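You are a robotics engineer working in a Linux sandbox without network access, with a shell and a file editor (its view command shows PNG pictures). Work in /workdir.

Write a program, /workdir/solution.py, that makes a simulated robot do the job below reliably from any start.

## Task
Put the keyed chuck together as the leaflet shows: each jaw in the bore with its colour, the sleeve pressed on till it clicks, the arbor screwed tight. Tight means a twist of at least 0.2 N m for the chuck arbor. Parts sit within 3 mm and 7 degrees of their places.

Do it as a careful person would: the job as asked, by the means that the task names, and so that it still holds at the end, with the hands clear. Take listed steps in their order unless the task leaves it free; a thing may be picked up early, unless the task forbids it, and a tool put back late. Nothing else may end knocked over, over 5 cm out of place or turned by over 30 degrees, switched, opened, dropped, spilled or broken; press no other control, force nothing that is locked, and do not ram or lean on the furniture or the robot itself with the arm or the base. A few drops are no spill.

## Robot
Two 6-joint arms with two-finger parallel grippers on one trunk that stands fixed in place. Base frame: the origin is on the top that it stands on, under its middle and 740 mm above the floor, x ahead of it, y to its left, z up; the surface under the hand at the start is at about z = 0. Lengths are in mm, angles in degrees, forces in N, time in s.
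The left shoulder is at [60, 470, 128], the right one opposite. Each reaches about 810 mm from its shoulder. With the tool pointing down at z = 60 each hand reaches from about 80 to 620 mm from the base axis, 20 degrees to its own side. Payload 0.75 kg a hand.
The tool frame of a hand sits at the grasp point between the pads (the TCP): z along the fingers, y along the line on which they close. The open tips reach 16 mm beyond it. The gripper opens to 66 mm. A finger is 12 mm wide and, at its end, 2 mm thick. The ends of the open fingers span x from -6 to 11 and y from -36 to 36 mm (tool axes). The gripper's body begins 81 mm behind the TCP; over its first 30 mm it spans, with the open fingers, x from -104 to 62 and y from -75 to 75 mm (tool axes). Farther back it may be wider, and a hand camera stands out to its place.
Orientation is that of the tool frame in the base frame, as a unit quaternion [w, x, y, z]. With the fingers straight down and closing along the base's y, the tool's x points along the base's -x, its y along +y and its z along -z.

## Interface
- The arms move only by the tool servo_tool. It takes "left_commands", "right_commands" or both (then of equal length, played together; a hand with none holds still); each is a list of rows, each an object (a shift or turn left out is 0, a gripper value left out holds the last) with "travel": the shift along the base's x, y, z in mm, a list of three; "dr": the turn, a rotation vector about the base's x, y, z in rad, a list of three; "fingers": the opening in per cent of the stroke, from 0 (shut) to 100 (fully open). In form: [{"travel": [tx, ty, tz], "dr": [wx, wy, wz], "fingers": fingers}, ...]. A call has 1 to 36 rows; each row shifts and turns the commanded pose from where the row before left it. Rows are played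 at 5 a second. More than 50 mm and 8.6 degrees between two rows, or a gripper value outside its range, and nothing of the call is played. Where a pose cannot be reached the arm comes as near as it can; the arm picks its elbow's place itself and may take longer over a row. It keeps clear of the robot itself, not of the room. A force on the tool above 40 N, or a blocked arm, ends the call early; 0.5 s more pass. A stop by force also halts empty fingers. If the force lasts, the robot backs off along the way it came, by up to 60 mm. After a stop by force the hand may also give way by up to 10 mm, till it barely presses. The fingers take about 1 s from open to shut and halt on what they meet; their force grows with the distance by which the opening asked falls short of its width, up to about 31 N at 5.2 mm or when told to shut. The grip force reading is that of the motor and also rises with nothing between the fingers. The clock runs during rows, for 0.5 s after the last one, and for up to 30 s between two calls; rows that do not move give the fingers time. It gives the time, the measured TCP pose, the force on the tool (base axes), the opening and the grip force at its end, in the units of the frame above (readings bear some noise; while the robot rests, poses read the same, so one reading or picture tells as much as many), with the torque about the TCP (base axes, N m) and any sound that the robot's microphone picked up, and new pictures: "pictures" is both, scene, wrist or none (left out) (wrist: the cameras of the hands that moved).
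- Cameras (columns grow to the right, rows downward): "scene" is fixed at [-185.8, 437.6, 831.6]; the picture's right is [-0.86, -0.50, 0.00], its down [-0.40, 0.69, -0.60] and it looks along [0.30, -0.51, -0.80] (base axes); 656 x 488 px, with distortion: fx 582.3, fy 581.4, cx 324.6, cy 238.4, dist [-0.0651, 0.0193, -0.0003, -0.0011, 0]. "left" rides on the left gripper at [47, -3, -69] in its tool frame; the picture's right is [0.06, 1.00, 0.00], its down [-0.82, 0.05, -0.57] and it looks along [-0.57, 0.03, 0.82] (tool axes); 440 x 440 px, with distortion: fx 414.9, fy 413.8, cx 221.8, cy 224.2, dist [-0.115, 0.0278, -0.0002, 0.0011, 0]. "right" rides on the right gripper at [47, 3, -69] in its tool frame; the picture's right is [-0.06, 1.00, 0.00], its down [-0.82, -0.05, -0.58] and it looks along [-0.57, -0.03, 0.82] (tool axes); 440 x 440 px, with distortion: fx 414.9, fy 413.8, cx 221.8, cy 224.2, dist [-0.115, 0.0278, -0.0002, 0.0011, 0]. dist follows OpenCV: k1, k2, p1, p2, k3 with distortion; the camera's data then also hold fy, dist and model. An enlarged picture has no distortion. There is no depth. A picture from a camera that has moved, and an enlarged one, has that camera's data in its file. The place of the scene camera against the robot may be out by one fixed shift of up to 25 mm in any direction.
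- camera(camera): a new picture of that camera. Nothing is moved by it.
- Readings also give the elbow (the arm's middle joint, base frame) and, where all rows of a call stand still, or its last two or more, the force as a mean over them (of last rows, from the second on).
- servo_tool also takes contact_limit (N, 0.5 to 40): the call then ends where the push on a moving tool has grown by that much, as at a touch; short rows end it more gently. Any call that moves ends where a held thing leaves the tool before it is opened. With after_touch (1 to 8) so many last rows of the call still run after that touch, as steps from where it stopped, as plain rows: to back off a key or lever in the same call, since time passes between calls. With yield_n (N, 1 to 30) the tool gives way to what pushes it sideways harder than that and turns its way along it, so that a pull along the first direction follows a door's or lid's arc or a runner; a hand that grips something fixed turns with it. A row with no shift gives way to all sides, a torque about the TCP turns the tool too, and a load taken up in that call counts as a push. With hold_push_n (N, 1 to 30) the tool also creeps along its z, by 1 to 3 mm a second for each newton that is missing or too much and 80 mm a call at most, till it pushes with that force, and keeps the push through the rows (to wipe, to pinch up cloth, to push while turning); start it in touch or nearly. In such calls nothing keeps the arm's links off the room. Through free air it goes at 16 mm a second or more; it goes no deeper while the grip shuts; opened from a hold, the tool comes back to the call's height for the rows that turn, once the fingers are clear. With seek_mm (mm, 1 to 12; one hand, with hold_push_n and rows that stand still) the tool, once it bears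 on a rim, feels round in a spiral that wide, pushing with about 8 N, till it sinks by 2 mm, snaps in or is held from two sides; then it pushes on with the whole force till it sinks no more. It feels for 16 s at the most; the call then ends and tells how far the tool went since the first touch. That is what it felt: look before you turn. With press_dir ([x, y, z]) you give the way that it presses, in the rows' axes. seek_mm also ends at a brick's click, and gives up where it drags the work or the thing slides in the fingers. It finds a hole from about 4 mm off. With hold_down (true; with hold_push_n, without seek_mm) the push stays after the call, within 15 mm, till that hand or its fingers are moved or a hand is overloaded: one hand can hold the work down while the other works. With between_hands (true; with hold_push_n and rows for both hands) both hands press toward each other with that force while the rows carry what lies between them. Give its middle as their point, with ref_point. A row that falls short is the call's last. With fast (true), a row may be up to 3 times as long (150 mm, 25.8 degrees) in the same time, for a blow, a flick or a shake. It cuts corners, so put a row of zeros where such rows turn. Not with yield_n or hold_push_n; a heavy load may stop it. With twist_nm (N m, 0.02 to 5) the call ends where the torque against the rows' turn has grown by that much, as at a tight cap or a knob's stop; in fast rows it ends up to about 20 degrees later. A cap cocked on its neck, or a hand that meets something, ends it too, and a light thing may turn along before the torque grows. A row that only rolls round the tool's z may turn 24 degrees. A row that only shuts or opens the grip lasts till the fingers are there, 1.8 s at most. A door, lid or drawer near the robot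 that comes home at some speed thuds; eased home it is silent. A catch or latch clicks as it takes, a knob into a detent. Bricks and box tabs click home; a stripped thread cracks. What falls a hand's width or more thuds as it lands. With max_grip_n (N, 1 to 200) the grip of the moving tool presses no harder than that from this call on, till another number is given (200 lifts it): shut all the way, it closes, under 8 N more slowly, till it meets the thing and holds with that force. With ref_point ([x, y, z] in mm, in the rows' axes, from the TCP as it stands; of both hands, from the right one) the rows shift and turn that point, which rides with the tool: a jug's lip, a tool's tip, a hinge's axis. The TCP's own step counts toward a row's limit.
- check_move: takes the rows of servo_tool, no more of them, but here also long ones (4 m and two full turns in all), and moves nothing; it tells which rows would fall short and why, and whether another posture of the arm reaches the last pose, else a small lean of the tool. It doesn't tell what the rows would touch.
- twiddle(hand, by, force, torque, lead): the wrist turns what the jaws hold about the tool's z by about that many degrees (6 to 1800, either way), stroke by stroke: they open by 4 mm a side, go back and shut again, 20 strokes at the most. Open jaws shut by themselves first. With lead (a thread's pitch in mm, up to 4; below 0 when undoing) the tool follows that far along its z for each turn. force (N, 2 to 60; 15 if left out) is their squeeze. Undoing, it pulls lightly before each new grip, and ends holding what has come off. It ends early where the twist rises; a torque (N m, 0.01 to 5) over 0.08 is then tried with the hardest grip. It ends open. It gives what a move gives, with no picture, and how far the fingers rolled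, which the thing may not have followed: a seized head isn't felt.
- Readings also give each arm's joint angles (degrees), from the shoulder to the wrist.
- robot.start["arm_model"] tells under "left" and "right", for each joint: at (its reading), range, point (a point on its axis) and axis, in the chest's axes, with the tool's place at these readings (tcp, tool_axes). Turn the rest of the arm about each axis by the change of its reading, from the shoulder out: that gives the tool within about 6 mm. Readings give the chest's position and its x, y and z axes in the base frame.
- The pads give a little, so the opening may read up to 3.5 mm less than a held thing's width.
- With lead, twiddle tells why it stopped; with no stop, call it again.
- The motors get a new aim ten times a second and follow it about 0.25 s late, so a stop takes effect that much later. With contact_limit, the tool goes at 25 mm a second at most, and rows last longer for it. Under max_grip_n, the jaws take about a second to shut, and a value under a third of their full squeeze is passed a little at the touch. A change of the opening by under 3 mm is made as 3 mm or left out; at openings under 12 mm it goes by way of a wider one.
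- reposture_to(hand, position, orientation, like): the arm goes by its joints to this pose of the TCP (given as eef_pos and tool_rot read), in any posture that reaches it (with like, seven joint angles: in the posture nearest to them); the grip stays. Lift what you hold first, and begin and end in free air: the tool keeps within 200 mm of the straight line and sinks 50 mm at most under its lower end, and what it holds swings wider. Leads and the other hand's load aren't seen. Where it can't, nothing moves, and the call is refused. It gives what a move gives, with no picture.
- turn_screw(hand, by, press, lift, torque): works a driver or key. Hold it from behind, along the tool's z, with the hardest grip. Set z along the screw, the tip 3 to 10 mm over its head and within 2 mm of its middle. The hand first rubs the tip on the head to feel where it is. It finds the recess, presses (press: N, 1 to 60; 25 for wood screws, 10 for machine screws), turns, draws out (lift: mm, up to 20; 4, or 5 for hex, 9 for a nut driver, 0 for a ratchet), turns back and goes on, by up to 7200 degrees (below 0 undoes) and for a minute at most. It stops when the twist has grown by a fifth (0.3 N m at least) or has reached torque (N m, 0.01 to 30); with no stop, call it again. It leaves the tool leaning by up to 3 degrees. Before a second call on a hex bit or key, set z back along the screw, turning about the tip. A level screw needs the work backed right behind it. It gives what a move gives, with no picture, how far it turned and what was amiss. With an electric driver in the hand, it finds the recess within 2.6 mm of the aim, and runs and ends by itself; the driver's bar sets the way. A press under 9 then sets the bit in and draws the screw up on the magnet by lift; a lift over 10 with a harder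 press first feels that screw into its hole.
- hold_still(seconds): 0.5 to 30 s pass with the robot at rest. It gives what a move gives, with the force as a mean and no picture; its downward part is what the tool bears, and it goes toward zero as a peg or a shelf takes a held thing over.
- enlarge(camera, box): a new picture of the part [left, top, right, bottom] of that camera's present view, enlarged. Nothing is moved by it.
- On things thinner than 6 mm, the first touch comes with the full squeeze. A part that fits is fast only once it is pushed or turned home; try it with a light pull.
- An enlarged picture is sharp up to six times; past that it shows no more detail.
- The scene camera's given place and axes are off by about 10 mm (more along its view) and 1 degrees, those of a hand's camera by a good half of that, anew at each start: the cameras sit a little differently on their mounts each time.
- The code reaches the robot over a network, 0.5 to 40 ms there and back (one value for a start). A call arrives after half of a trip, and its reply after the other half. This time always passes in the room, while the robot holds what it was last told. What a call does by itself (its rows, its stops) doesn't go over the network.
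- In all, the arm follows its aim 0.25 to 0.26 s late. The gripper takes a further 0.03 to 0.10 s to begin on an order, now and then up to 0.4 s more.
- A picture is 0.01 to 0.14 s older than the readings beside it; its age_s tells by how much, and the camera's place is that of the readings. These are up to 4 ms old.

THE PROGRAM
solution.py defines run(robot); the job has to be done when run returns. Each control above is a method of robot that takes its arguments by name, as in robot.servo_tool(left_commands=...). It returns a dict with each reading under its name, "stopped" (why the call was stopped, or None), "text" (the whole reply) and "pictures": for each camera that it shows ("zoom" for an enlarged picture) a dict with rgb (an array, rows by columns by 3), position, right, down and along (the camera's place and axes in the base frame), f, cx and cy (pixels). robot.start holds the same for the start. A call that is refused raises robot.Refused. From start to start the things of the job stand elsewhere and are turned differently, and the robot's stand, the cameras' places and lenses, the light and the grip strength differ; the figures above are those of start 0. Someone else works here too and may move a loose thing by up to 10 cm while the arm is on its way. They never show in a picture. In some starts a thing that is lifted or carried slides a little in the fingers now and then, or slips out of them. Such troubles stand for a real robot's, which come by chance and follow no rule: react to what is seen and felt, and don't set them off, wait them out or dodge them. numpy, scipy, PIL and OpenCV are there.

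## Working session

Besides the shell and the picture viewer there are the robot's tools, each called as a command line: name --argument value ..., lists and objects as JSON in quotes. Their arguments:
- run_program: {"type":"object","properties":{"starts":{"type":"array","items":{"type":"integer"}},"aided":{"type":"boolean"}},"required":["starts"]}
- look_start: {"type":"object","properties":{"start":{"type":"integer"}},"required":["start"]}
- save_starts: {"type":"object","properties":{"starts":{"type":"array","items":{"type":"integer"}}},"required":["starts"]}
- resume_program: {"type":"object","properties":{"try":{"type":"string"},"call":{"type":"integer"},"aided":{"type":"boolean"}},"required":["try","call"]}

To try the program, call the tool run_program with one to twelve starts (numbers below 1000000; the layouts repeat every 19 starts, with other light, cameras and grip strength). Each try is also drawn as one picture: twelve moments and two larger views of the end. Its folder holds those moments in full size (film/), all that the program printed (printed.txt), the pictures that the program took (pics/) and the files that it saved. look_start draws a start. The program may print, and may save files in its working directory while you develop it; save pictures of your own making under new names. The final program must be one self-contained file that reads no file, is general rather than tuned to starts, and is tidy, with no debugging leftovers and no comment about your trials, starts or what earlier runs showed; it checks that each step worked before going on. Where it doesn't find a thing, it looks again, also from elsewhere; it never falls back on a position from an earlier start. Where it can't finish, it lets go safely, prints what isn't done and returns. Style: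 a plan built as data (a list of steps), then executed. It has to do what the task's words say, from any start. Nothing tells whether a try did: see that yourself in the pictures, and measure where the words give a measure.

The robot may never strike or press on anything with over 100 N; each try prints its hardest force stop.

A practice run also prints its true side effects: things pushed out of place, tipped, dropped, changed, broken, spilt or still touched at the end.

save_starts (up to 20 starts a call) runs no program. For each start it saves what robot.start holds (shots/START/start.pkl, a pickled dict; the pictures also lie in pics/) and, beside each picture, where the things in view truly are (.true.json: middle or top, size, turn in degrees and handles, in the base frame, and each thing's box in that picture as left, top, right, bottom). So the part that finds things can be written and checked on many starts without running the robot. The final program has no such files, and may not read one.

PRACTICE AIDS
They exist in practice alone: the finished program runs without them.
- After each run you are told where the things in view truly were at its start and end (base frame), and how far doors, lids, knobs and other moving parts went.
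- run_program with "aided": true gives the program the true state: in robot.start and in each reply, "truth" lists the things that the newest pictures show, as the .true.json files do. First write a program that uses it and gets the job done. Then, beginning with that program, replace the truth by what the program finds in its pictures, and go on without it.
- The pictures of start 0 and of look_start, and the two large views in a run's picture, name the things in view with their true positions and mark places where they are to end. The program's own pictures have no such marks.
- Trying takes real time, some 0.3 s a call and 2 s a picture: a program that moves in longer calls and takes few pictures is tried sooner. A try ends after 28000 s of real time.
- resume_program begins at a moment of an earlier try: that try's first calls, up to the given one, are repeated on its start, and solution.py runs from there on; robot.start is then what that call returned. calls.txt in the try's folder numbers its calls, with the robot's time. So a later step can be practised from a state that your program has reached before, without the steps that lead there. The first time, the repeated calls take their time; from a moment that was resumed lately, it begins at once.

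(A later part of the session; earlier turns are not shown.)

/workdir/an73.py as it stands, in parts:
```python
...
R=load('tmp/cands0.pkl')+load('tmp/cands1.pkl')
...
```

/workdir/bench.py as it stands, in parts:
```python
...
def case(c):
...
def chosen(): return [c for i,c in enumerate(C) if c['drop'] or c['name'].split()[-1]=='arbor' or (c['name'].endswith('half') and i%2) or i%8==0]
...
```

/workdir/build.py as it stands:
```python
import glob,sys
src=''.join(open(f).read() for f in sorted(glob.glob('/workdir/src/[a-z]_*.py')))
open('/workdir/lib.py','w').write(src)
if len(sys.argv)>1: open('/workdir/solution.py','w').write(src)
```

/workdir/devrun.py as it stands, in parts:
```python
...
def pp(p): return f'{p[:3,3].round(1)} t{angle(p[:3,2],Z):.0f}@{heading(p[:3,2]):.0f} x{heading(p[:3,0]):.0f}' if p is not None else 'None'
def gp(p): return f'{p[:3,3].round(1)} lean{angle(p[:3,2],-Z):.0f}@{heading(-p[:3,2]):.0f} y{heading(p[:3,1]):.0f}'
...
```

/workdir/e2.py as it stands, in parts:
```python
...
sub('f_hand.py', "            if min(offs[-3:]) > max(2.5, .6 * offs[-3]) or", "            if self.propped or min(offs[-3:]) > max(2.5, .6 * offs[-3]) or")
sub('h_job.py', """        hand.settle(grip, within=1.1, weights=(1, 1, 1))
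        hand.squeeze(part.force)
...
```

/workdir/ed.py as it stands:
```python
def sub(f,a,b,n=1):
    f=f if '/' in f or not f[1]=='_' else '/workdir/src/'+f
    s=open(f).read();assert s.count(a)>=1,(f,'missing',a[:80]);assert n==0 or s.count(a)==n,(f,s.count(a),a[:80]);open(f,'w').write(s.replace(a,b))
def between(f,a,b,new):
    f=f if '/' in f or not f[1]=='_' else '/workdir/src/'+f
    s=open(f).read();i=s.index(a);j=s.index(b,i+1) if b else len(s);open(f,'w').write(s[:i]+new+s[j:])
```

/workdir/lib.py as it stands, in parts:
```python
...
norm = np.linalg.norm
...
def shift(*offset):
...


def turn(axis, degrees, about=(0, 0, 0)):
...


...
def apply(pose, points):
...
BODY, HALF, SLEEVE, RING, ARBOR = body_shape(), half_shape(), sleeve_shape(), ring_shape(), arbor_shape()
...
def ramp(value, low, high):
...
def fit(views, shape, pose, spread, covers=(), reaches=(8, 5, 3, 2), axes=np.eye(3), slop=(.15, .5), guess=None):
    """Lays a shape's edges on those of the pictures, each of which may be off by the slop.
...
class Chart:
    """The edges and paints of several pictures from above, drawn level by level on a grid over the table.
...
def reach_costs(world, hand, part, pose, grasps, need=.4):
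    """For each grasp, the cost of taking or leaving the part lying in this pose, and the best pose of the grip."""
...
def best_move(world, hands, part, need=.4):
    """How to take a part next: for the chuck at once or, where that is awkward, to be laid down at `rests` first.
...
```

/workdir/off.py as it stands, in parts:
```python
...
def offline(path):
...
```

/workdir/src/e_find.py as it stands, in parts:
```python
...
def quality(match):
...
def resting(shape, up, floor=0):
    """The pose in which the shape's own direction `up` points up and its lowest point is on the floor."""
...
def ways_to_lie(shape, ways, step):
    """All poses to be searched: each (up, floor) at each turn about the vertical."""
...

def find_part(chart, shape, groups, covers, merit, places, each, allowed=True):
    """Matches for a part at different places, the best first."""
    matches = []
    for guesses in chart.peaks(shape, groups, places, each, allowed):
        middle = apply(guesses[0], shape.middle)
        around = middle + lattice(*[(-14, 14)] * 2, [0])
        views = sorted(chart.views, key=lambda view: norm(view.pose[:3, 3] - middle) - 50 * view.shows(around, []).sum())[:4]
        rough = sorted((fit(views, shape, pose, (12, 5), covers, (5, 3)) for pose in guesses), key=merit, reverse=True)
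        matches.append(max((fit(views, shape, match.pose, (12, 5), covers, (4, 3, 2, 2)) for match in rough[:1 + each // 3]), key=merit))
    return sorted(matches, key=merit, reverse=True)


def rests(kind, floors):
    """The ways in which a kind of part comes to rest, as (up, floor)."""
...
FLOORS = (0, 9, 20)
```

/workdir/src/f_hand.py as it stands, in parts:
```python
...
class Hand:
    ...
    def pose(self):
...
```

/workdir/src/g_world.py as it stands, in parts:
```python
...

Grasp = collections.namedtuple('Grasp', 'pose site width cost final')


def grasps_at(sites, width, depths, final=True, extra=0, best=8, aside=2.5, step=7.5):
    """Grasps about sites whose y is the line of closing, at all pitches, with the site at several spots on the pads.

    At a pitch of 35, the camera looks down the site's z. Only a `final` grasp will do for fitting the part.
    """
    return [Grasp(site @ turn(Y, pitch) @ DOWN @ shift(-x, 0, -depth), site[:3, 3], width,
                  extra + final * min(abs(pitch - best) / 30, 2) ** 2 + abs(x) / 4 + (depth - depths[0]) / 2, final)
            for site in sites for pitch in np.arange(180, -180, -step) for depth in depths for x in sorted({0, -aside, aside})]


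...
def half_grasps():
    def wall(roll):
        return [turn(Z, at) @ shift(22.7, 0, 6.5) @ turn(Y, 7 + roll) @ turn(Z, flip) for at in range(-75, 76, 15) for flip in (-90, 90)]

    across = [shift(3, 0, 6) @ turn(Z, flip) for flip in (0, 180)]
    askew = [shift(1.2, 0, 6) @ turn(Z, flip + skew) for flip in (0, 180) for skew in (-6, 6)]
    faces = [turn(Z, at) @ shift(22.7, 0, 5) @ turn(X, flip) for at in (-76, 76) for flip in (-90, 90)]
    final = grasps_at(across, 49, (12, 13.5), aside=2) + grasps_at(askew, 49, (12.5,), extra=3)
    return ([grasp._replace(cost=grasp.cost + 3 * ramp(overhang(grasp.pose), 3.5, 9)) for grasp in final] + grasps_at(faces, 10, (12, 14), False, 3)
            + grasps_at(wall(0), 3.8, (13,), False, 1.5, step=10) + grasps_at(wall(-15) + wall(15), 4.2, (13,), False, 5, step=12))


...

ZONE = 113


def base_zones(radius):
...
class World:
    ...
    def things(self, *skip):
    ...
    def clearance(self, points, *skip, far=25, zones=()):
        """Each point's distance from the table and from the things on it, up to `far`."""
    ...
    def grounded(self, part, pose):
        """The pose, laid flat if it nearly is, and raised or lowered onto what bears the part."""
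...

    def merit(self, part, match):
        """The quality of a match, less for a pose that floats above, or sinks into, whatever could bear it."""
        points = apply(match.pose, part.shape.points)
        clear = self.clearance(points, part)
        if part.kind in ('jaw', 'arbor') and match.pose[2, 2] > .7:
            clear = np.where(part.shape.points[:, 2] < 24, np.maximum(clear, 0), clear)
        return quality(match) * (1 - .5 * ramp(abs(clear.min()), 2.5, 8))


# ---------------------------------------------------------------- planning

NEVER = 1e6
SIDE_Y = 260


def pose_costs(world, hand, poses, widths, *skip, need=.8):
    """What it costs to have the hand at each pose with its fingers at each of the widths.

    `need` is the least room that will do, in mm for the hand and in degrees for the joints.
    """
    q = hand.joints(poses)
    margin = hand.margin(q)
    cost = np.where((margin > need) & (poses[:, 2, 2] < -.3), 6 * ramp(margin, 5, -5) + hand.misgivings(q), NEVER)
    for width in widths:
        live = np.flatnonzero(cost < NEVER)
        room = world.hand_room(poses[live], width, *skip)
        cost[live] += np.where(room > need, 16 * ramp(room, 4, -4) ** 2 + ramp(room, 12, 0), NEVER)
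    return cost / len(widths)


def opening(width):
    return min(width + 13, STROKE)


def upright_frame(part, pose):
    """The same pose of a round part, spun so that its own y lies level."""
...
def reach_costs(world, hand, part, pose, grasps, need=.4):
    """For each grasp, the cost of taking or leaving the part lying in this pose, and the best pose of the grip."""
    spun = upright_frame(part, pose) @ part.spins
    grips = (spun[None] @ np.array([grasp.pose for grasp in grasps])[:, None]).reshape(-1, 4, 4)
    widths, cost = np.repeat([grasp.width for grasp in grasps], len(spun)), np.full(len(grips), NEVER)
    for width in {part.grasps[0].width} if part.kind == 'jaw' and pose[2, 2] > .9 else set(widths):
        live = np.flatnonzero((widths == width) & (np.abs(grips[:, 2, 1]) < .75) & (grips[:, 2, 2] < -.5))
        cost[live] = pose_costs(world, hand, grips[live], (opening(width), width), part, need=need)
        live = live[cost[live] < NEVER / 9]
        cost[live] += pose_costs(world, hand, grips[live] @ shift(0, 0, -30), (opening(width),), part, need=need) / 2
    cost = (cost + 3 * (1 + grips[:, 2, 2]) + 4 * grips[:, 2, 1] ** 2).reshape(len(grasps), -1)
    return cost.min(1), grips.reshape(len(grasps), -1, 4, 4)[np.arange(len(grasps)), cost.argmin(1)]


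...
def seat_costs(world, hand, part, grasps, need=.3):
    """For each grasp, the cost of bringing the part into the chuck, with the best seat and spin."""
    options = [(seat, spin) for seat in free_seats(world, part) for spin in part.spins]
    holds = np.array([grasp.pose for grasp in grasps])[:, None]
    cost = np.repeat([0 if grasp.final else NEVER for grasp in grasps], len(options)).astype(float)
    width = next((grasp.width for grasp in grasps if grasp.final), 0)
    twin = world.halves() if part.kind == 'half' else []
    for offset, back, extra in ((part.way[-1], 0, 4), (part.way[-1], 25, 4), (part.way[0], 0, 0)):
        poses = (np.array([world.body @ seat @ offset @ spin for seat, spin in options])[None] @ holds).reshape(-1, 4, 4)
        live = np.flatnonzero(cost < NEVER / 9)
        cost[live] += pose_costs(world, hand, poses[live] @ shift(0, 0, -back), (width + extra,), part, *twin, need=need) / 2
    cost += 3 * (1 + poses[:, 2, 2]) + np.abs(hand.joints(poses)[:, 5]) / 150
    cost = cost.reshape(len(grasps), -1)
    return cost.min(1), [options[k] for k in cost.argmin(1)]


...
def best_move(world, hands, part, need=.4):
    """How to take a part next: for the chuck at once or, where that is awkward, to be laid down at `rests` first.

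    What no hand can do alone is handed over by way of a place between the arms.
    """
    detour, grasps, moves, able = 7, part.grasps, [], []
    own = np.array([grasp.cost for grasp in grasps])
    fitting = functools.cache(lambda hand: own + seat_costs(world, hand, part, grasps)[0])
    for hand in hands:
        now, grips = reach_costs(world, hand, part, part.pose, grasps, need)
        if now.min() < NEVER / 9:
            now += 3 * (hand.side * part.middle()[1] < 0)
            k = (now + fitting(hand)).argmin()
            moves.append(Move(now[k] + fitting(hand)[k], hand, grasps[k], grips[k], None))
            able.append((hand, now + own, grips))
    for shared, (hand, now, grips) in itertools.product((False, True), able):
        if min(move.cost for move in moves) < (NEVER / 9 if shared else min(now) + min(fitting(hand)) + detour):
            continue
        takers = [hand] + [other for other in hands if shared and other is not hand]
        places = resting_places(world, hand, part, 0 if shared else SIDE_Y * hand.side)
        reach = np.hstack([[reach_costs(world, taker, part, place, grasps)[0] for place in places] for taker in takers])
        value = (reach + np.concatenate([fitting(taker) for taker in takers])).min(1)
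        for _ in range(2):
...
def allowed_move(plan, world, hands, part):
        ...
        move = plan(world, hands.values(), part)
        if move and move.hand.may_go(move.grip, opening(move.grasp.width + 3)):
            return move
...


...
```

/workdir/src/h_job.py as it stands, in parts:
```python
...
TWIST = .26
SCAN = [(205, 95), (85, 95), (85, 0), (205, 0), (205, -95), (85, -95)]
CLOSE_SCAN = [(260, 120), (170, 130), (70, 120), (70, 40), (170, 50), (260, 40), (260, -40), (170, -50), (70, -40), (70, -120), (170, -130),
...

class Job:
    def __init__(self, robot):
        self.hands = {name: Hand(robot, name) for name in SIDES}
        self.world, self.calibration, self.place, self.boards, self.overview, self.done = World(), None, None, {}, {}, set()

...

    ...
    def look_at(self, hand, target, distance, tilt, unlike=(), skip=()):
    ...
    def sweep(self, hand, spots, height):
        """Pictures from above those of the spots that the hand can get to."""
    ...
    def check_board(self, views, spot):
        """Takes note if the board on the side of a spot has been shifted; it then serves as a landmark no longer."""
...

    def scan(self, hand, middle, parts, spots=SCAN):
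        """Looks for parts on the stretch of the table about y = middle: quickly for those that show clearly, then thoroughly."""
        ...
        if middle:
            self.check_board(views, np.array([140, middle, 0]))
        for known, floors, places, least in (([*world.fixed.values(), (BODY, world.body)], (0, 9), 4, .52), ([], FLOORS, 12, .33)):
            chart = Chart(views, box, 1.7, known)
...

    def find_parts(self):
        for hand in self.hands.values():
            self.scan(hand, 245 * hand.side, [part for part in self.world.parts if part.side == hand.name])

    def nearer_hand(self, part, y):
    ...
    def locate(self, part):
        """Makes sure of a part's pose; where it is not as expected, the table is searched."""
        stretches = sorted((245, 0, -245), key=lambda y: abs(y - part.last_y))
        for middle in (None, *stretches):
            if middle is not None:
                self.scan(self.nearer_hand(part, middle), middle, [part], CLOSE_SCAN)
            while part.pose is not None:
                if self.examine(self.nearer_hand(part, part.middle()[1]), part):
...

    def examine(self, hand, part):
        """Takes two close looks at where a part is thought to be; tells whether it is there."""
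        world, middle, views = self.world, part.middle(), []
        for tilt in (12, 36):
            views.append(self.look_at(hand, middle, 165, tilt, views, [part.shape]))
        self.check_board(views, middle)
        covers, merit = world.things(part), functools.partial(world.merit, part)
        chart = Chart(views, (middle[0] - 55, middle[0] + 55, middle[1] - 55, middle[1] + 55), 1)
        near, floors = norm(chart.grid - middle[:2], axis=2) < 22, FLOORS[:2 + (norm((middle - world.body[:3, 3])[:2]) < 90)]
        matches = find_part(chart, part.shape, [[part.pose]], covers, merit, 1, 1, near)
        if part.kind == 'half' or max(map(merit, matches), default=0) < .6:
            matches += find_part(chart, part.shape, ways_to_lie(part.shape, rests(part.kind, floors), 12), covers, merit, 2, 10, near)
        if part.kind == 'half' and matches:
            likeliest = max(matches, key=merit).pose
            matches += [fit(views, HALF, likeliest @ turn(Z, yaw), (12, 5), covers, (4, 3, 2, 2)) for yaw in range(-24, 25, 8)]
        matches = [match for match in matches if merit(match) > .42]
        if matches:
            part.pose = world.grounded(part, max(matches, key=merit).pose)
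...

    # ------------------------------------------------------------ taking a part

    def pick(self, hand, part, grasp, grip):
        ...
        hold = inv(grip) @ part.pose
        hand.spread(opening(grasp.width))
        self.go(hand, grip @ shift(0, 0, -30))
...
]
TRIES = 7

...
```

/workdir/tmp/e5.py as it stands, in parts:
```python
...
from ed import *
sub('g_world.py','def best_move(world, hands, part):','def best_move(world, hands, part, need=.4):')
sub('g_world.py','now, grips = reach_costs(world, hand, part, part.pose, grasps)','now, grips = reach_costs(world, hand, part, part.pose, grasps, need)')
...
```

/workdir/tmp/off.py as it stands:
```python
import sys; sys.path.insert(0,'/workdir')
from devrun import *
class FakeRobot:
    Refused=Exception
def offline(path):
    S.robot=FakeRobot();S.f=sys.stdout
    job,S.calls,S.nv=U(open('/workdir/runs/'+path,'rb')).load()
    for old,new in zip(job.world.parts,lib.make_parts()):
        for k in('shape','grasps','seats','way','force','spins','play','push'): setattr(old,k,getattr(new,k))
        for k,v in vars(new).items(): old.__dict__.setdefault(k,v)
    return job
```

```bash
cd /workdir; tail -qn1 runs/068_*/out.txt; tail -qn1 runs/069_*/out.txt; cat > /tmp/e1.py <<'EOF'
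import sys; sys.path.insert(0,'/workdir')
from ed import *
sub('e_find.py','''def find_part(chart, shape, groups, covers, merit, places, each, allowed=True):
    """Matches for a part at different places, the best first."""
''','''LOOSE, LYING = (12, 5), ((1, 1, 12), (5, 5, 1))


def find_part(chart, shape, groups, covers, merit, places, each, allowed=True, spread=LOOSE):
    """Matches for a part at different places, the best first."""
''')
sub('e_find.py','''pose, (12, 5), covers, (5, 3))''','''pose, spread, covers, (5, 3))''')
sub('e_find.py','''match.pose, (12, 5), covers, (4, 3, 2, 2))''','''match.pose, spread, covers, (4, 3, 2, 2))''')
between('g_world.py','''    def merit(self, part, match):''','''

# ---------------------------------------------------------------- planning''','''    def merit(self, part, match):
        """The quality of a match, less if little shows of it, or if it floats, sinks in or would topple as it lies."""
        points = apply(match.pose, part.shape.points)
        clear = self.clearance(points, part)
        if part.kind in ('jaw', 'arbor') and match.pose[2, 2] > .7:
            clear = np.where(part.shape.points[:, 2] < 24, np.maximum(clear, 0), clear)
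        feet = points[clear < clear.min() + 2.5] - apply(match.pose, part.shape.middle)
        lever = (feet @ COMPASS.T).min(0).max()
        return quality(match) * ramp(match.count, 20, 110) * (1 - .5 * ramp(abs(clear.min()), 2.5, 8)) * (1 - .3 * ramp(lever, 2, 8))

    def identify(self, part, views):
        """The likeliest match in close views for a part that lies about where it is thought to, or None."""
        middle, covers, merit = part.middle(), self.things(part), functools.partial(self.merit, part)
        chart = Chart(views, (middle[0] - 55, middle[0] + 55, middle[1] - 55, middle[1] + 55), 1)
        near, floors = norm(chart.grid - middle[:2], axis=2) < 22, FLOORS[:2 + (norm((middle - self.body[:3, 3])[:2]) < 90)]
        matches = find_part(chart, part.shape, [[part.pose]], covers, merit, 1, 1, near)
        for spread in (LOOSE, LYING):
            if part.kind == 'half' and spread is LOOSE or max(map(merit, matches), default=0) < .6:
                matches += find_part(chart, part.shape, ways_to_lie(part.shape, rests(part.kind, floors), 12), covers, merit, 2, 10, near, spread)
        if not matches:
            return None
        likeliest = max(matches, key=merit)
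        if part.kind == 'half':
            matches += [fit(views, HALF, likeliest.pose @ turn(Z, yaw), LOOSE, covers, (4, 3, 2, 2)) for yaw in range(-24, 25, 8)]
        if merit(likeliest) < .6:
            matches += [fit(views, part.shape, shift(3 * way) @ likeliest.pose, LYING, covers, (4, 3, 2, 2)) for way in COMPASS[::4]]
        return max(matches, key=merit)
''')
sub('g_world.py','''ZONE = 113
''','''ZONE = 113
COMPASS = np.array([apply(turn(Z, azimuth), X) for azimuth in range(0, 360, 15)])
''')
between('h_job.py','''    def examine(self, hand, part):''','''    # ------------------------------------------------------------ taking a part''','''    def examine(self, hand, part):
        """Takes two close looks at where a part is thought to be, and two more in doubt; tells whether it is there."""
        world, middle, views = self.world, part.middle(), []
        for tilts, enough in (((12, 36), .48), ((24, 48), .36)):
            for tilt in tilts:
                views.append(self.look_at(hand, middle, 165, tilt, views, [part.shape]))
            self.check_board(views[-2:], middle)
            match = world.identify(part, views)
            merit = world.merit(part, match) if match else 0
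            if merit > enough:
                part.pose = world.grounded(part, match.pose)
                return True
            if merit < .27:
                break
        return False

''')
sub('h_job.py','TRIES = 7','TRIES = 10')
EOF
python /tmp/e1.py; python build.py
cat > an79.py <<'EOF'
from bench import *
from an73 import err
k=int(sys.argv[1]);R=[]
for c in chosen()[k::2]:
    try:
        w,part,views,middle,t=case(c)
        part.pose=shift(middle)@resting(part.shape,Z)@shift(-part.shape.middle)
        t0=time.time();m=w.identify(part,views)
        R.append((c,t,m and (m.pose,m.share,m.paint,m.count,w.merit(part,m)),time.time()-t0))
    except Exception as e: print(c,repr(e))
pickle.dump(R,open(f'tmp/ident{k}.pkl','wb'))
EOF
(python an79.py 0 > tmp/i0.log 2>&1 &) ; (python an79.py 1 > tmp/i1.log 2>&1 &) ; sleep 20; cat tmp/i0.log
```

```text
[641 1444s] end real 1572.37 cpu 339.02
[535 1273s] end real 1360.77 cpu 277.44
[575 1321s] end real 1472.81 cpu 323.02
[551 1290s] end real 1391.69 cpu 293.98
[647 1378s] end real 1483.09 cpu 312.37
[547 1242s] end real 1340.39 cpu 296.39
[559 1329s] end real 1426.91 cpu 292.30
[581 1367s] end real 1457.04 cpu 305.94
[538 1451s] end real 2400.50 cpu 735.09
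[530 1253s] end real 1412.60 cpu 266.72
[688 1550s] end real 1707.06 cpu 320.87
[794 1851s] end real 2227.35 cpu 497.39
[341 902s] end real 1472.76 cpu 367.63
[1018 2393s] end real 3117.42 cpu 1117.23
[935 2252s] end real 2776.33 cpu 766.69
[773 1941s] end real 2626.14 cpu 831.41
```

View /workdir/start0/pics/000_scene.png

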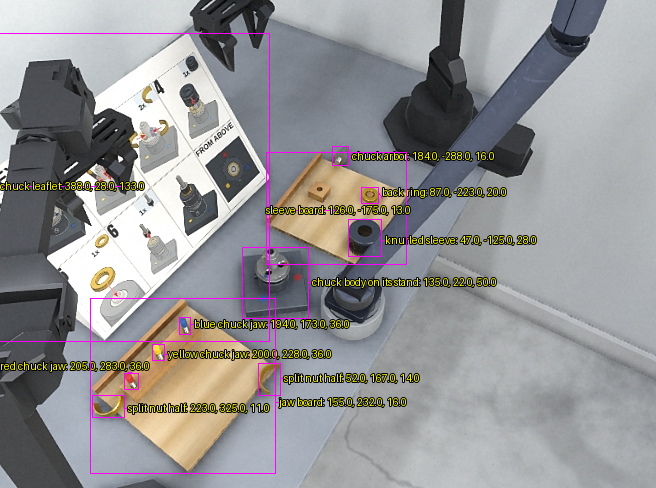

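```bash
cd /workdir; cat > /tmp/e2.py <<'EOF'
import sys; sys.path.insert(0,'/workdir')
from ed import *
between('h_job.py','SCAN = [(205','''

class Job''','''STRETCHES = {'left': (135, 245), 'middle': (135, 0), 'right': (135, -245), 'far left': (350, 390), 'far right': (350, -390)}
SCAN = [(70, 95), (-50, 95), (-50, 0), (70, 0), (70, -95), (-50, -95)]
CLOSE_SCAN = [(125, 120), (35, 130), (-65, 120), (-65, 40), (35, 50), (125, 40),
              (125, -40), (35, -50), (-65, -40), (-65, -120), (35, -130), (125, -120)]
''')
between('h_job.py','    def scan(self','        for known, floors','''    def scan(self, hand, stretch, parts, spots=SCAN):
        """Looks for parts on a stretch of the table: quickly for those that show clearly, then thoroughly."""
        world, (x, y) = self.world, STRETCHES[stretch]
        box, views = (x - 205, x + 205, y - 205, y + 205), self.sweep(hand, [(x + dx, y + hand.side * dy) for dx, dy in spots], 170)
        if not views:
            return
        if stretch in SIDES:
            self.check_board(views, np.array([x, y, 0]))
''')
sub('h_job.py','self.scan(hand, 245 * hand.side, [','self.scan(hand, hand.name, [')
sub('h_job.py','''        stretches = sorted((245, 0, -245), key=lambda y: abs(y - part.last_y))
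        for middle in (None, *stretches):
            if middle is not None:
                self.scan(self.nearer_hand(part, middle), middle, [part], CLOSE_SCAN)
''','''        for stretch in (None, *sorted(STRETCHES, key=lambda name: norm(np.subtract(STRETCHES[name], (135, part.last_y))))):
            if stretch:
                self.scan(self.nearer_hand(part, STRETCHES[stretch][1]), stretch, [part], CLOSE_SCAN)
''')
EOF
python /tmp/e2.py; grep -n "MOVE\|TROUBLE\|STEP\|DROP\|CHECKPOINT" runs/069_start118/out.txt | cut -c1-220 | tail -50; ls runs/069_start118/ck*
```

```text
67:[73 177s] STEP red jaw real413
68:[73 177s] CHECKPOINT 73
74:[78 211s]    MOVE 6.9 left [210.6 298.4  65.8] lean45@78 y168 w 9 rest None from [209.5 293.2   9. ] t0@-39 x-82
118:[107 268s] STEP yellow jaw real498
119:[107 268s] CHECKPOINT 107
125:[111 276s]    MOVE 7.4 left [210.3 241.6  69.5] lean22@146 y-124 w 9 rest None from [214.5 238.7   9. ] t0@-22 x-84
169:[148 351s] STEP blue jaw real579
170:[148 351s] CHECKPOINT 148
176:[152 359s]    MOVE 1.1 left [219.2 184.2  67. ] lean0@-53 y36 w 9 rest None from [219.2 184.2   9. ] t0@-53 x-84
220:[184 417s] STEP first nut half real657
221:[184 417s] CHECKPOINT 184
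236:[188 426s]    MOVE 7.2 left [176.4 215.9  27.6] lean30@3 y93 w 49 rest None from [174.4 215.8   8.9] t0@-139 x-177
245:[197 450s] DROP first nut half 16 [153.7, -6.6, 130.6]
246:[197 450s] TROUBLE the left arm was stopped: injected drop
248:[199 451s] STEP first nut half real701
249:[199 451s] CHECKPOINT 199
277:[227 529s]    MOVE 7.7 left [109.5 162.9  27.6] lean30@67 y-23 w 49 rest None from [108.7 161.    8.9] t0@-162 x-113
347:[255 590s] STEP second nut half real902
348:[255 590s] CHECKPOINT 255
399:[314 749s]    MOVE 9.1 right [ 116.3 -147.9   43.1] lean29@-3 y38 w 3.80 rest [] from [ 128.4 -132.8   31.8] t164@-138 x143
400:[314 749s]    MOVE 9.1 right [ 116.3 -147.9   43.1] lean29@-3 y38 w 3.80 rest [] from [ 128.4 -132.8   31.8] t164@-138 x143
403:[317 783s] TROUBLE the second nut half is no longer where it was
405:[319 785s] STEP second nut half real1427
406:[319 785s] CHECKPOINT 319
467:[385 957s]    MOVE 37.3 left [153.4  -1.3  39. ] lean22@69 y-21 w 49 rest [140.8 163.8   9. ] t0@-147 x150 from [153.3  -1.6  19.8] t0@-110 x-111
470:[389 982s] TROUBLE the second nut half is no longer where it was
472:[391 984s] STEP second nut half real1720
473:[391 984s] CHECKPOINT 391
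487:[395 995s]    MOVE 42.8 left [153.8  -1.7  38.2] lean23@70 y-20 w 49 rest [130.  182.5   9. ] t0@-27 x-90 from [153.9  -1.5  20.3] t0@38 x-110
490:[399 1020s] TROUBLE the second nut half is no longer where it was
492:[401 1022s] STEP second nut half real1766
493:[401 1022s] CHECKPOINT 401
507:[405 1034s]    MOVE 44.1 left [153.5  -1.2  38.8] lean22@70 y160 w 49 rest [130.  182.5   9. ] t0@-27 x-90 from [153.4  -1.5  19.6] t0@-103 x-110
513:[414 1065s] TROUBLE the fingers did not close properly on the second nut half
515:[416 1066s] STEP second nut half real1820
516:[416 1066s] CHECKPOINT 416
530:[420 1074s]    MOVE 43.6 left [153.7  -4.4  39.1] lean15@71 y-19 w 49 rest [140.8 163.8   9. ] t0@-147 x150 from [154.2  -3.1  19.6] t0@-85 x-109
531:[420 1074s]    MOVE 43.6 left [153.7  -4.4  39.1] lean15@71 y-19 w 49 rest [140.8 163.8   9. ] t0@-147 x150 from [154.2  -3.1  19.6] t0@-85 x-109
534:[424 1114s] TROUBLE the second nut half is no longer where it was
536:[426 1116s] STEP second nut half real1944
537:[426 1116s] CHECKPOINT 426
551:[430 1127s]    MOVE 44.5 left [154.   -4.5  39. ] lean15@70 y160 w 49 rest [140.8 163.8   9. ] t0@-147 x150 from [154.5  -3.2  19.4] t0@17 x-110
552:[430 1127s]    MOVE 44.5 left [154.   -4.5  39. ] lean15@70 y160 w 49 rest [140.8 163.8   9. ] t0@-147 x150 from [154.5  -3.2  19.4] t0@17 x-110
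561:[439 1170s] TROUBLE no free way for the left arm
565:[440 1185s] TROUBLE no free way for the left arm
569:[441 1197s] TROUBLE no free way for the left arm
574:[443 1211s] TROUBLE the left arm was stopped: stopped in row 4 (left hand): the held thing left the tool; the commanded pose is now the measured one
576:[445 1212s] STEP second nut half real2145
577:[445 1212s] CHECKPOINT 445
642:[534 1440s] TROUBLE the second nut half was not found on the table
runs/069_start118/ck_0.pkl
runs/069_start118/ck_107.pkl
runs/069_start118/ck_148.pkl
runs/069_start118/ck_184.pkl
runs/069_start118/ck_199.pkl
runs/069_start118/ck_255.pkl
runs/069_start118/ck_319.pkl
runs/069_start118/ck_391.pkl
runs/069_start118/ck_401.pkl
runs/069_start118/ck_416.pkl
runs/069_start118/ck_426.pkl
runs/069_start118/ck_445.pkl
runs/069_start118/ck_47.pkl
runs/069_start118/ck_73.pkl
```

```bash
cd /workdir; sed -n 478,490p runs/069_start118/out.txt | cut -c1-200; cat show.py
```

```text
[395 995s]    found HALF 0.50 [150. -13.  25.] t1;
[395 995s]    found HALF 0.45 [151. -14.  24.] t176; 0.23 [142.  -4.  12.] t17;
[395 995s]    fit examine HALF v[151, 152] sh0.59 p0.37 n291 d[ 0.2 -0.2  0.5] r[0.2 0.1 0.7]
[395 995s]    fit examine HALF v[151, 152] sh0.61 p0.41 n306 d[ 0.5 -0.3  0.3] r[ 0.4 -0.1  2.7]
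[395 995s]    fit examine HALF v[151, 152] sh0.63 p0.39 n300 d[-0.1  0.1  0.1] r[-0.2  0.3 -0.5]
[395 995s]    fit examine HALF v[151, 152] sh0.67 p0.42 n304 d[-0.  0. -0.] r[-0.1  0.1 -0. ]
[395 995s]    fit examine HALF v[151, 152] sh0.63 p0.44 n303 d[-0.1  0.   0.3] r[ 0.2 -0.1 -0.6]
[395 995s]    fit examine HALF v[151, 152] sh0.65 p0.40 n285 d[ 1.2 -0.   0.2] r[-0.4  0.5  5.6]
[395 995s]    fit examine HALF v[151, 152] sh0.65 p0.40 n293 d[-0.4  0.   0.1] r[-0.7  1.  -1.6]
[395 995s]    MOVE 42.8 left [153.8  -1.7  38.2] lean23@70 y-20 w 49 rest [130.  182.5   9. ] t0@-27 x-90 from [153.9  -1.5  20.3] t0@38 x-110
[395 995s] pick left second nut half   cpu469
[399 1020s]    fit pick HALF v[153] sh0.00 p0.50 n0 d[0. 0. 0.] r[-0. -0.  0.]
[399 1020s] TROUBLE the second nut half is no longer where it was
"show.py run n n n : views with the fits laid over; suffix z = zoom on fit, r = raw"
from tools import *
import lib,glob
run='/workdir/runs/'+sys.argv[1] if os.path.exists('/workdir/runs/'+sys.argv[1]) else glob.glob('/workdir/runs/'+sys.argv[1]+'*')[0]
F=load(run+'/fits.pkl') if os.path.exists(run+'/fits.pkl') else [];ims=[]
for a in sys.argv[2:]:
    n=int(a.rstrip('zr'));d=load(f'{run}/v{n:03d}.pkl');v=View(d['pic'],d['pose']);v.covers=[(fingers_shape(d['width']),d['grip'])]
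    it={}
    for k,s,p,w in F:
        if k==n: it[s if s not in('JAW','HALF') else s+w+str((p[:3,3]/8).round())]=(jaw_shape('red') if s=='JAW' else getattr(lib,s),v.pose@p)
    it=list(it.values());sc=2.5 if 'z' in a else 1
    im=overlay(v,[] if 'r' in a else it,sc)
    if 'z' in a:
        small=sorted(it,key=lambda x:x[0].reach)
        u=v.project(apply(small[0][1],small[0][0].middle)) if it else np.array([220,220]);u=np.int32(np.clip(u*sc-220,0,440*sc-440));im=im[u[1]:u[1]+440,u[0]:u[0]+440].copy()
    ims.append(label(im,a))
sheet(ims,min(len(ims),3))
```

```bash
cd /workdir; python show.py 069_start118 151r 152r 153r
```

```text
(no output)
```

View /workdir/tmp/a.png

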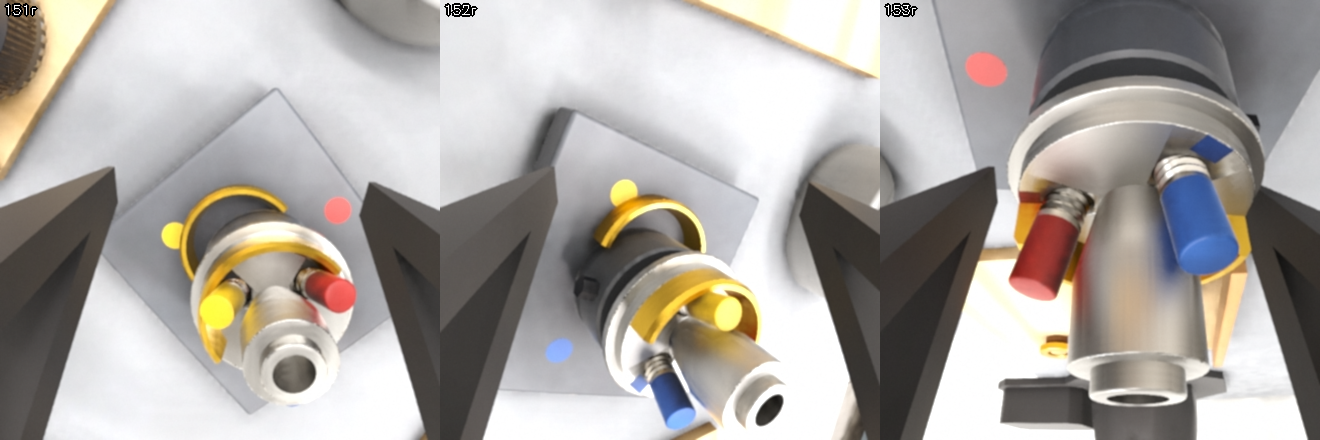

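```bash
cd /workdir; grep -n "opening(" src/*.py | cut -c1-200; cat > /tmp/e3.py <<'EOF'
import sys; sys.path.insert(0,'/workdir')
from ed import *
sub('g_world.py',"'pose site width cost final')","'pose site width opening cost final')")
sub('g_world.py',"best=8, aside=2.5, step=7.5):","best=8, aside=2.5, step=7.5, play=13):")
sub('g_world.py',"site[:3, 3], width,\n","site[:3, 3], width, min(width + play, STROKE),\n")
sub('g_world.py','''def opening(width):
    return min(width + 13, STROKE)


''','')
between('g_world.py','''    widths, cost = np.repeat([grasp.width''','''    cost = (cost + 3 * (1 + grips''','''    spans, cost = np.repeat([(grasp.opening, grasp.width) for grasp in grasps], len(spun), 0), np.full(len(grips), NEVER)
    for span in set(map(tuple, spans[:1] if part.kind == 'jaw' and pose[2, 2] > .9 else spans)):
        live = np.flatnonzero((spans == span).all(1) & (np.abs(grips[:, 2, 1]) < .75) & (grips[:, 2, 2] < -.5))
        cost[live] = pose_costs(world, hand, grips[live], span, part, need=need)
        live = live[cost[live] < NEVER / 9]
        cost[live] += pose_costs(world, hand, grips[live] @ shift(0, 0, -30), span[:1], part, need=need) / 2
''')
sub('g_world.py',"opening(move.grasp.width + 3)","min(move.grasp.opening + 3, STROKE)")
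sub('h_job.py',"opening(grasp.width)","grasp.opening",2)
sub('g_world.py','''grasps_at(wall(-15) + wall(15), 4.2, (13,), False, 5, step=12))''','''grasps_at(wall(-15) + wall(15), 4.2, (13,), False, 5, step=12)
            + grasps_at(wall(-20) + wall(0) + wall(20), 4.2, (13.5,), False, 8, aside=0, step=12, play=8))''')
EOF
python /tmp/e3.py; cat tmp/i0.log tmp/i1.log; ls -la tmp/ident*
```

```text
src/g_world.py:251:def opening(width):
src/g_world.py:269:        cost[live] = pose_costs(world, hand, grips[live], (opening(width), width), part, need=need)
src/g_world.py:271:        cost[live] += pose_costs(world, hand, grips[live] @ shift(0, 0, -30), (opening(width),), part, need=need) / 2
src/g_world.py:394:        if move and move.hand.may_go(move.grip, opening(move.grasp.width + 3)):
src/h_job.py:252:        hand.spread(opening(grasp.width))
src/h_job.py:268:            hand.spread(opening(grasp.width))
ls: cannot access 'tmp/ident*': No such file or directory
```

```bash
cd /workdir; python build.py; cat > an80.py <<'EOF'
from off import *
job=offline('069_start118/ck_401.pkl');w=job.world;p=w.part('second nut half');print(pp(p.pose),pp(w.body))
t=time.time()
m=lib.best_move(w,job.hands.values(),p);print(m.grasp.width,m.grasp.opening,m.grasp.cost,time.time()-t)
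for h in job.hands.values():
  for need in(.4,-1.2):
    c,g=reach_costs(w,h,p,p.pose,p.grasps,need);c=c+[x.cost for x in p.grasps]
    for k in np.argsort(c)[:4]: print(h.name,need,round(c[k],1),p.grasps[k].width,p.grasps[k].opening,gp(g[k]))
print(m.cost,m.hand.name,gp(m.grip),m.rests)
EOF
python an80.py
```

```text
[153.9  -1.5  20.3] t0@38 x-110 [158.2  11.9   0. ] t0@0 x69
49 62 2.0021349833033244 35.94476842880249
left 0.4 13.7 49 62 [153.8  -1.7  38.2] lean23@70 y-20
left 0.4 500000.1 49 62 [152.3  -5.7  38.2] lean7@-110 y-20
left 0.4 500000.2 49 62 [151.8  -7.2  37.9] lean15@-110 y-20
left 0.4 500000.5 49 62 [151.2  -8.6  37.4] lean22@-110 y-20
left -1.2 10.7 49 62 [153.2  -3.2  38.4] lean15@70 y160
left -1.2 11.1 49 62 [153.4  -2.8  39.9] lean15@70 y160
left -1.2 11.6 49 62 [154.6   0.4  39. ] lean30@70 y160
left -1.2 11.8 49 62 [153.9  -1.4  37.9] lean15@70 y160
right 0.4 11.7 4.2 12.2 [166.  -27.6  38.9] lean27@-65 y115
right 0.4 11.9 4.2 12.2 [166.  -27.6  38.9] lean27@-65 y-65
right 0.4 11.9 4.2 12.2 [140.5 -22.9  37.7] lean37@-60 y40
right 0.4 12.1 4.2 12.2 [158.8 -29.9  38.9] lean27@-80 y100
right -1.2 7.2 3.8 16.8 [148.3 -26.6  35.1] lean50@-41 y-125
right -1.2 7.4 3.8 16.8 [148.3 -26.6  35.1] lean50@-41 y55
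right -1.2 7.4 3.8 16.8 [146.9 -25.8  37. ] lean50@-41 y55
right -1.2 7.4 3.8 16.8 [146.9 -25.8  37. ] lean50@-41 y-125
46.02623871602566 left [153.8  -1.7  38.2] lean23@70 y-20 [array([[ -0. ,   1. ,   0. , 130. ],
       [ -1. ,   0. ,  -0. , 182.5],
       [ -0. ,  -0. ,   1. ,   9. ],
       [  0. ,   0. ,   0. ,   1. ]])]
```

```bash
cd /workdir; cat runs/06[3-9]_*/out.txt | grep " MOVE " | awk '{print int($4/5)*5, ($0 ~ /rest None/ ? "direct":"via")}' | sort -n | uniq -c; grep " MOVE " runs/06[3-9]_*/out.txt | awk '$4>33' | cut -c1-200 | head -30
```

```text
    155 0 direct
    162 5 direct
     16 5 via
     30 10 direct
     30 10 via
      4 15 direct
     42 15 via
     27 20 via
     35 25 via
     16 30 via
      5 35 via
     12 40 via
      4 45 via
runs/063_start86/out.txt:[216 476s]    MOVE 35.7 left [ 47.5 133.8  25.9] lean48@49 y-41 w 10 rest [204.3 297.5  24.5] t90@150 x150 from [ 32.2 108.4  24.4] t90@139 x-132
runs/067_start104/out.txt:[310 687s]    MOVE 34.6 right [192.  -76.4  24. ] lean24@61 y-136 w 10 rest [ 146.6 -316.5    4.3] t90@-30 x150 from [204.8 -88.3  14.2] t101@161 x166
runs/067_start104/out.txt:[310 687s]    MOVE 34.6 right [192.  -76.4  24. ] lean24@61 y-136 w 10 rest [ 146.6 -316.5    4.3] t90@-30 x150 from [204.8 -88.3  14.2] t101@161 x166
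runs/067_start104/out.txt:[330 760s]    MOVE 34.6 right [178.1 -72.8  19.1] lean26@47 y43 w 10 rest [ 146.6 -316.5    4.3] t90@-30 x150 from [204.  -91.    9.5] t95@158 x172
runs/067_start104/out.txt:[330 760s]    MOVE 34.6 right [178.1 -72.8  19.1] lean26@47 y43 w 10 rest [ 146.6 -316.5    4.3] t90@-30 x150 from [204.  -91.    9.5] t95@158 x172
runs/067_start104/out.txt:[353 833s]    MOVE 38.7 right [160.1 -75.6  18.3] lean10@69 y87 w 10 rest [ 143.  -330.     4.3] t90@-0 x180 from [201.5 -96.    4.7] t90@157 x-125
runs/067_start104/out.txt:[353 833s]    MOVE 38.7 right [160.1 -75.6  18.3] lean10@69 y87 w 10 rest [ 143.  -330.     4.3] t90@-0 x180 from [201.5 -96.    4.7] t90@157 x-125
runs/067_start105/out.txt:[338 798s]    MOVE 33.9 left [ 46.9 134.4  26.6] lean47@49 y-41 w 10 rest [195.  300.   24.5] t90@0 x0 from [ 31.6 109.1  24.5] t90@139 x-131
runs/067_start98/out.txt:[229 527s]    MOVE 41.4 left [ 93.8 207.8  33.2] lean17@31 y121 w 10 rest [246.5 356.6   4.3] t90@60 x-120 from [118.3 222.4  25.7] t103@-149 x-150
runs/069_start118/out.txt:[385 957s]    MOVE 37.3 left [153.4  -1.3  39. ] lean22@69 y-21 w 49 rest [140.8 163.8   9. ] t0@-147 x150 from [153.3  -1.6  19.8] t0@-110 x-111
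runs/069_start118/out.txt:[395 995s]    MOVE 42.8 left [153.8  -1.7  38.2] lean23@70 y-20 w 49 rest [130.  182.5   9. ] t0@-27 x-90 from [153.9  -1.5  20.3] t0@38 x-110
runs/069_start118/out.txt:[405 1034s]    MOVE 44.1 left [153.5  -1.2  38.8] lean22@70 y160 w 49 rest [130.  182.5   9. ] t0@-27 x-90 from [153.4  -1.5  19.6] t0@-103 x-110
runs/069_start118/out.txt:[420 1074s]    MOVE 43.6 left [153.7  -4.4  39.1] lean15@71 y-19 w 49 rest [140.8 163.8   9. ] t0@-147 x150 from [154.2  -3.1  19.6] t0@-85 x-109
runs/069_start118/out.txt:[420 1074s]    MOVE 43.6 left [153.7  -4.4  39.1] lean15@71 y-19 w 49 rest [140.8 163.8   9. ] t0@-147 x150 from [154.2  -3.1  19.6] t0@-85 x-109
runs/069_start118/out.txt:[430 1127s]    MOVE 44.5 left [154.   -4.5  39. ] lean15@70 y160 w 49 rest [140.8 163.8   9. ] t0@-147 x150 from [154.5  -3.2  19.4] t0@17 x-110
runs/069_start118/out.txt:[430 1127s]    MOVE 44.5 left [154.   -4.5  39. ] lean15@70 y160 w 49 rest [140.8 163.8   9. ] t0@-147 x150 from [154.5  -3.2  19.4] t0@17 x-110
runs/069_start121/out.txt:[130 309s]    MOVE 35.8 left [173.  151.7  24.2] lean13@-39 y-176 w 10 rest [270.  357.    4.3] t90@-90 x90 from [170.  167.6  12.7] t99@-88 x-94
runs/069_start123/out.txt:[472 1161s]    MOVE 48.1 right [ 191.6 -328.6   15.9] lean37@3 y93 w 49 rest [ 174.3 -332.5   24.5] t90@150 x150 from [ 188.  -328.8    9.9] t180@-3 x-177
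runs/069_start123/out.txt:[472 1161s]    MOVE 48.1 right [ 191.6 -328.6   15.9] lean37@3 y93 w 49 rest [ 174.3 -332.5   24.5] t90@150 x150 from [ 188.  -328.8    9.9] t180@-3 x-177
runs/069_start124/out.txt:[297 696s]    MOVE 49.9 left [208.2 316.8  14.9] lean45@57 y-33 w 49 rest [202.5 304.3  24.5] t90@-120 x-120 from [205.4 312.5  10. ] t180@153 x-123
runs/069_start124/out.txt:[297 696s]    MOVE 49.9 left [208.2 316.8  14.9] lean45@57 y-33 w 49 rest [202.5 304.3  24.5] t90@-120 x-120 from [205.4 312.5  10. ] t180@153 x-123
runs/069_start124/out.txt:[485 1203s]    MOVE 42.6 left [ 46.6 133.6  26.7] lean47@50 y-41 w 10 rest [195.  300.   24.5] t90@0 x0 from [ 31.4 108.2  24.6] t90@139 x-129
runs/069_start124/out.txt:[527 1317s]    MOVE 42.7 left [ 68.1 207.   37.4] lean22@-9 y81 w 10 rest [195.7 302.5  24.5] t90@-30 x-30 from [ 39.8 216.4  24.3] t90@-99 x-9
runs/069_start125/out.txt:[155 365s]    MOVE 42.7 left [146.3  23.9  38.3] lean20@24 y-94 w 10 rest [266.6 366.5   4.3] t90@30 x-150 from [187.3   2.8  24.9] t91@156 x156
runs/069_start125/out.txt:[746 1820s]    MOVE 40.4 right [  44.1 -153.1   35.9] lean53@-52 y-149 w 49 rest [ 260.  -275.    24.5] t90@-90 x-90 from [  41.  -148.7   33.1] t171@-149 x121
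runs/069_start125/out.txt:[746 1820s]    MOVE 40.4 right [  44.1 -153.1   35.9] lean53@-52 y-149 w 49 rest [ 260.  -275.    24.5] t90@-90 x-90 from [  41.  -148.7   33.1] t171@-149 x121
```

```bash
cd /workdir; cat > /tmp/e4.py <<'EOF'
import sys; sys.path.insert(0,'/workdir')
from ed import *
sub('g_world.py','''    cost = (cost + 3 * (1 + grips''','''    live = np.flatnonzero(cost < NEVER / 9)
    sight = np.linspace(apply(pose, part.shape.middle), (grips[live] @ shift(0, 0, -30) @ hand.eye)[:, :3, 3], 12)[2:8]
    cost[live] += 8 * (world.clearance(sight, part).min(0) < 0)
    cost = (cost + 3 * (1 + grips''')
sub('g_world.py',"< (NEVER / 9 if shared else","< (35 if shared else")
sub('g_world.py',"What no hand can do alone is handed over","What no hand can do well alone is handed over")
EOF
python /tmp/e4.py; python build.py; python an80.py | tail -6; cat tmp/i0.log; ls tmp/ident*
```

```text
right -1.2 7.4 3.8 16.8 [146.9 -25.8  37. ] lean50@-41 y55
right -1.2 7.4 3.8 16.8 [146.9 -25.8  37. ] lean50@-41 y-125
34.36611105323076 right [158.8 -29.9  38.9] lean27@-80 y-80 [array([[  0.5 ,  -0.87,  -0.  , 243.75],
       [  0.87,   0.5 ,   0.  , -90.83],
       [ -0.  ,  -0.  ,   1.  ,   0.  ],
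       [  0.  ,   0.  ,   0.  ,   1.  ]])]ls: cannot access 'tmp/ident*': No such file or directory
```

```bash
cd /workdir; for i in $(seq 56); do [ -f tmp/ident0.pkl -a -f tmp/ident1.pkl ] && break; sleep 10; done; ls tmp/ident*
```

```text
ls: cannot access 'tmp/ident*': No such file or directory
```

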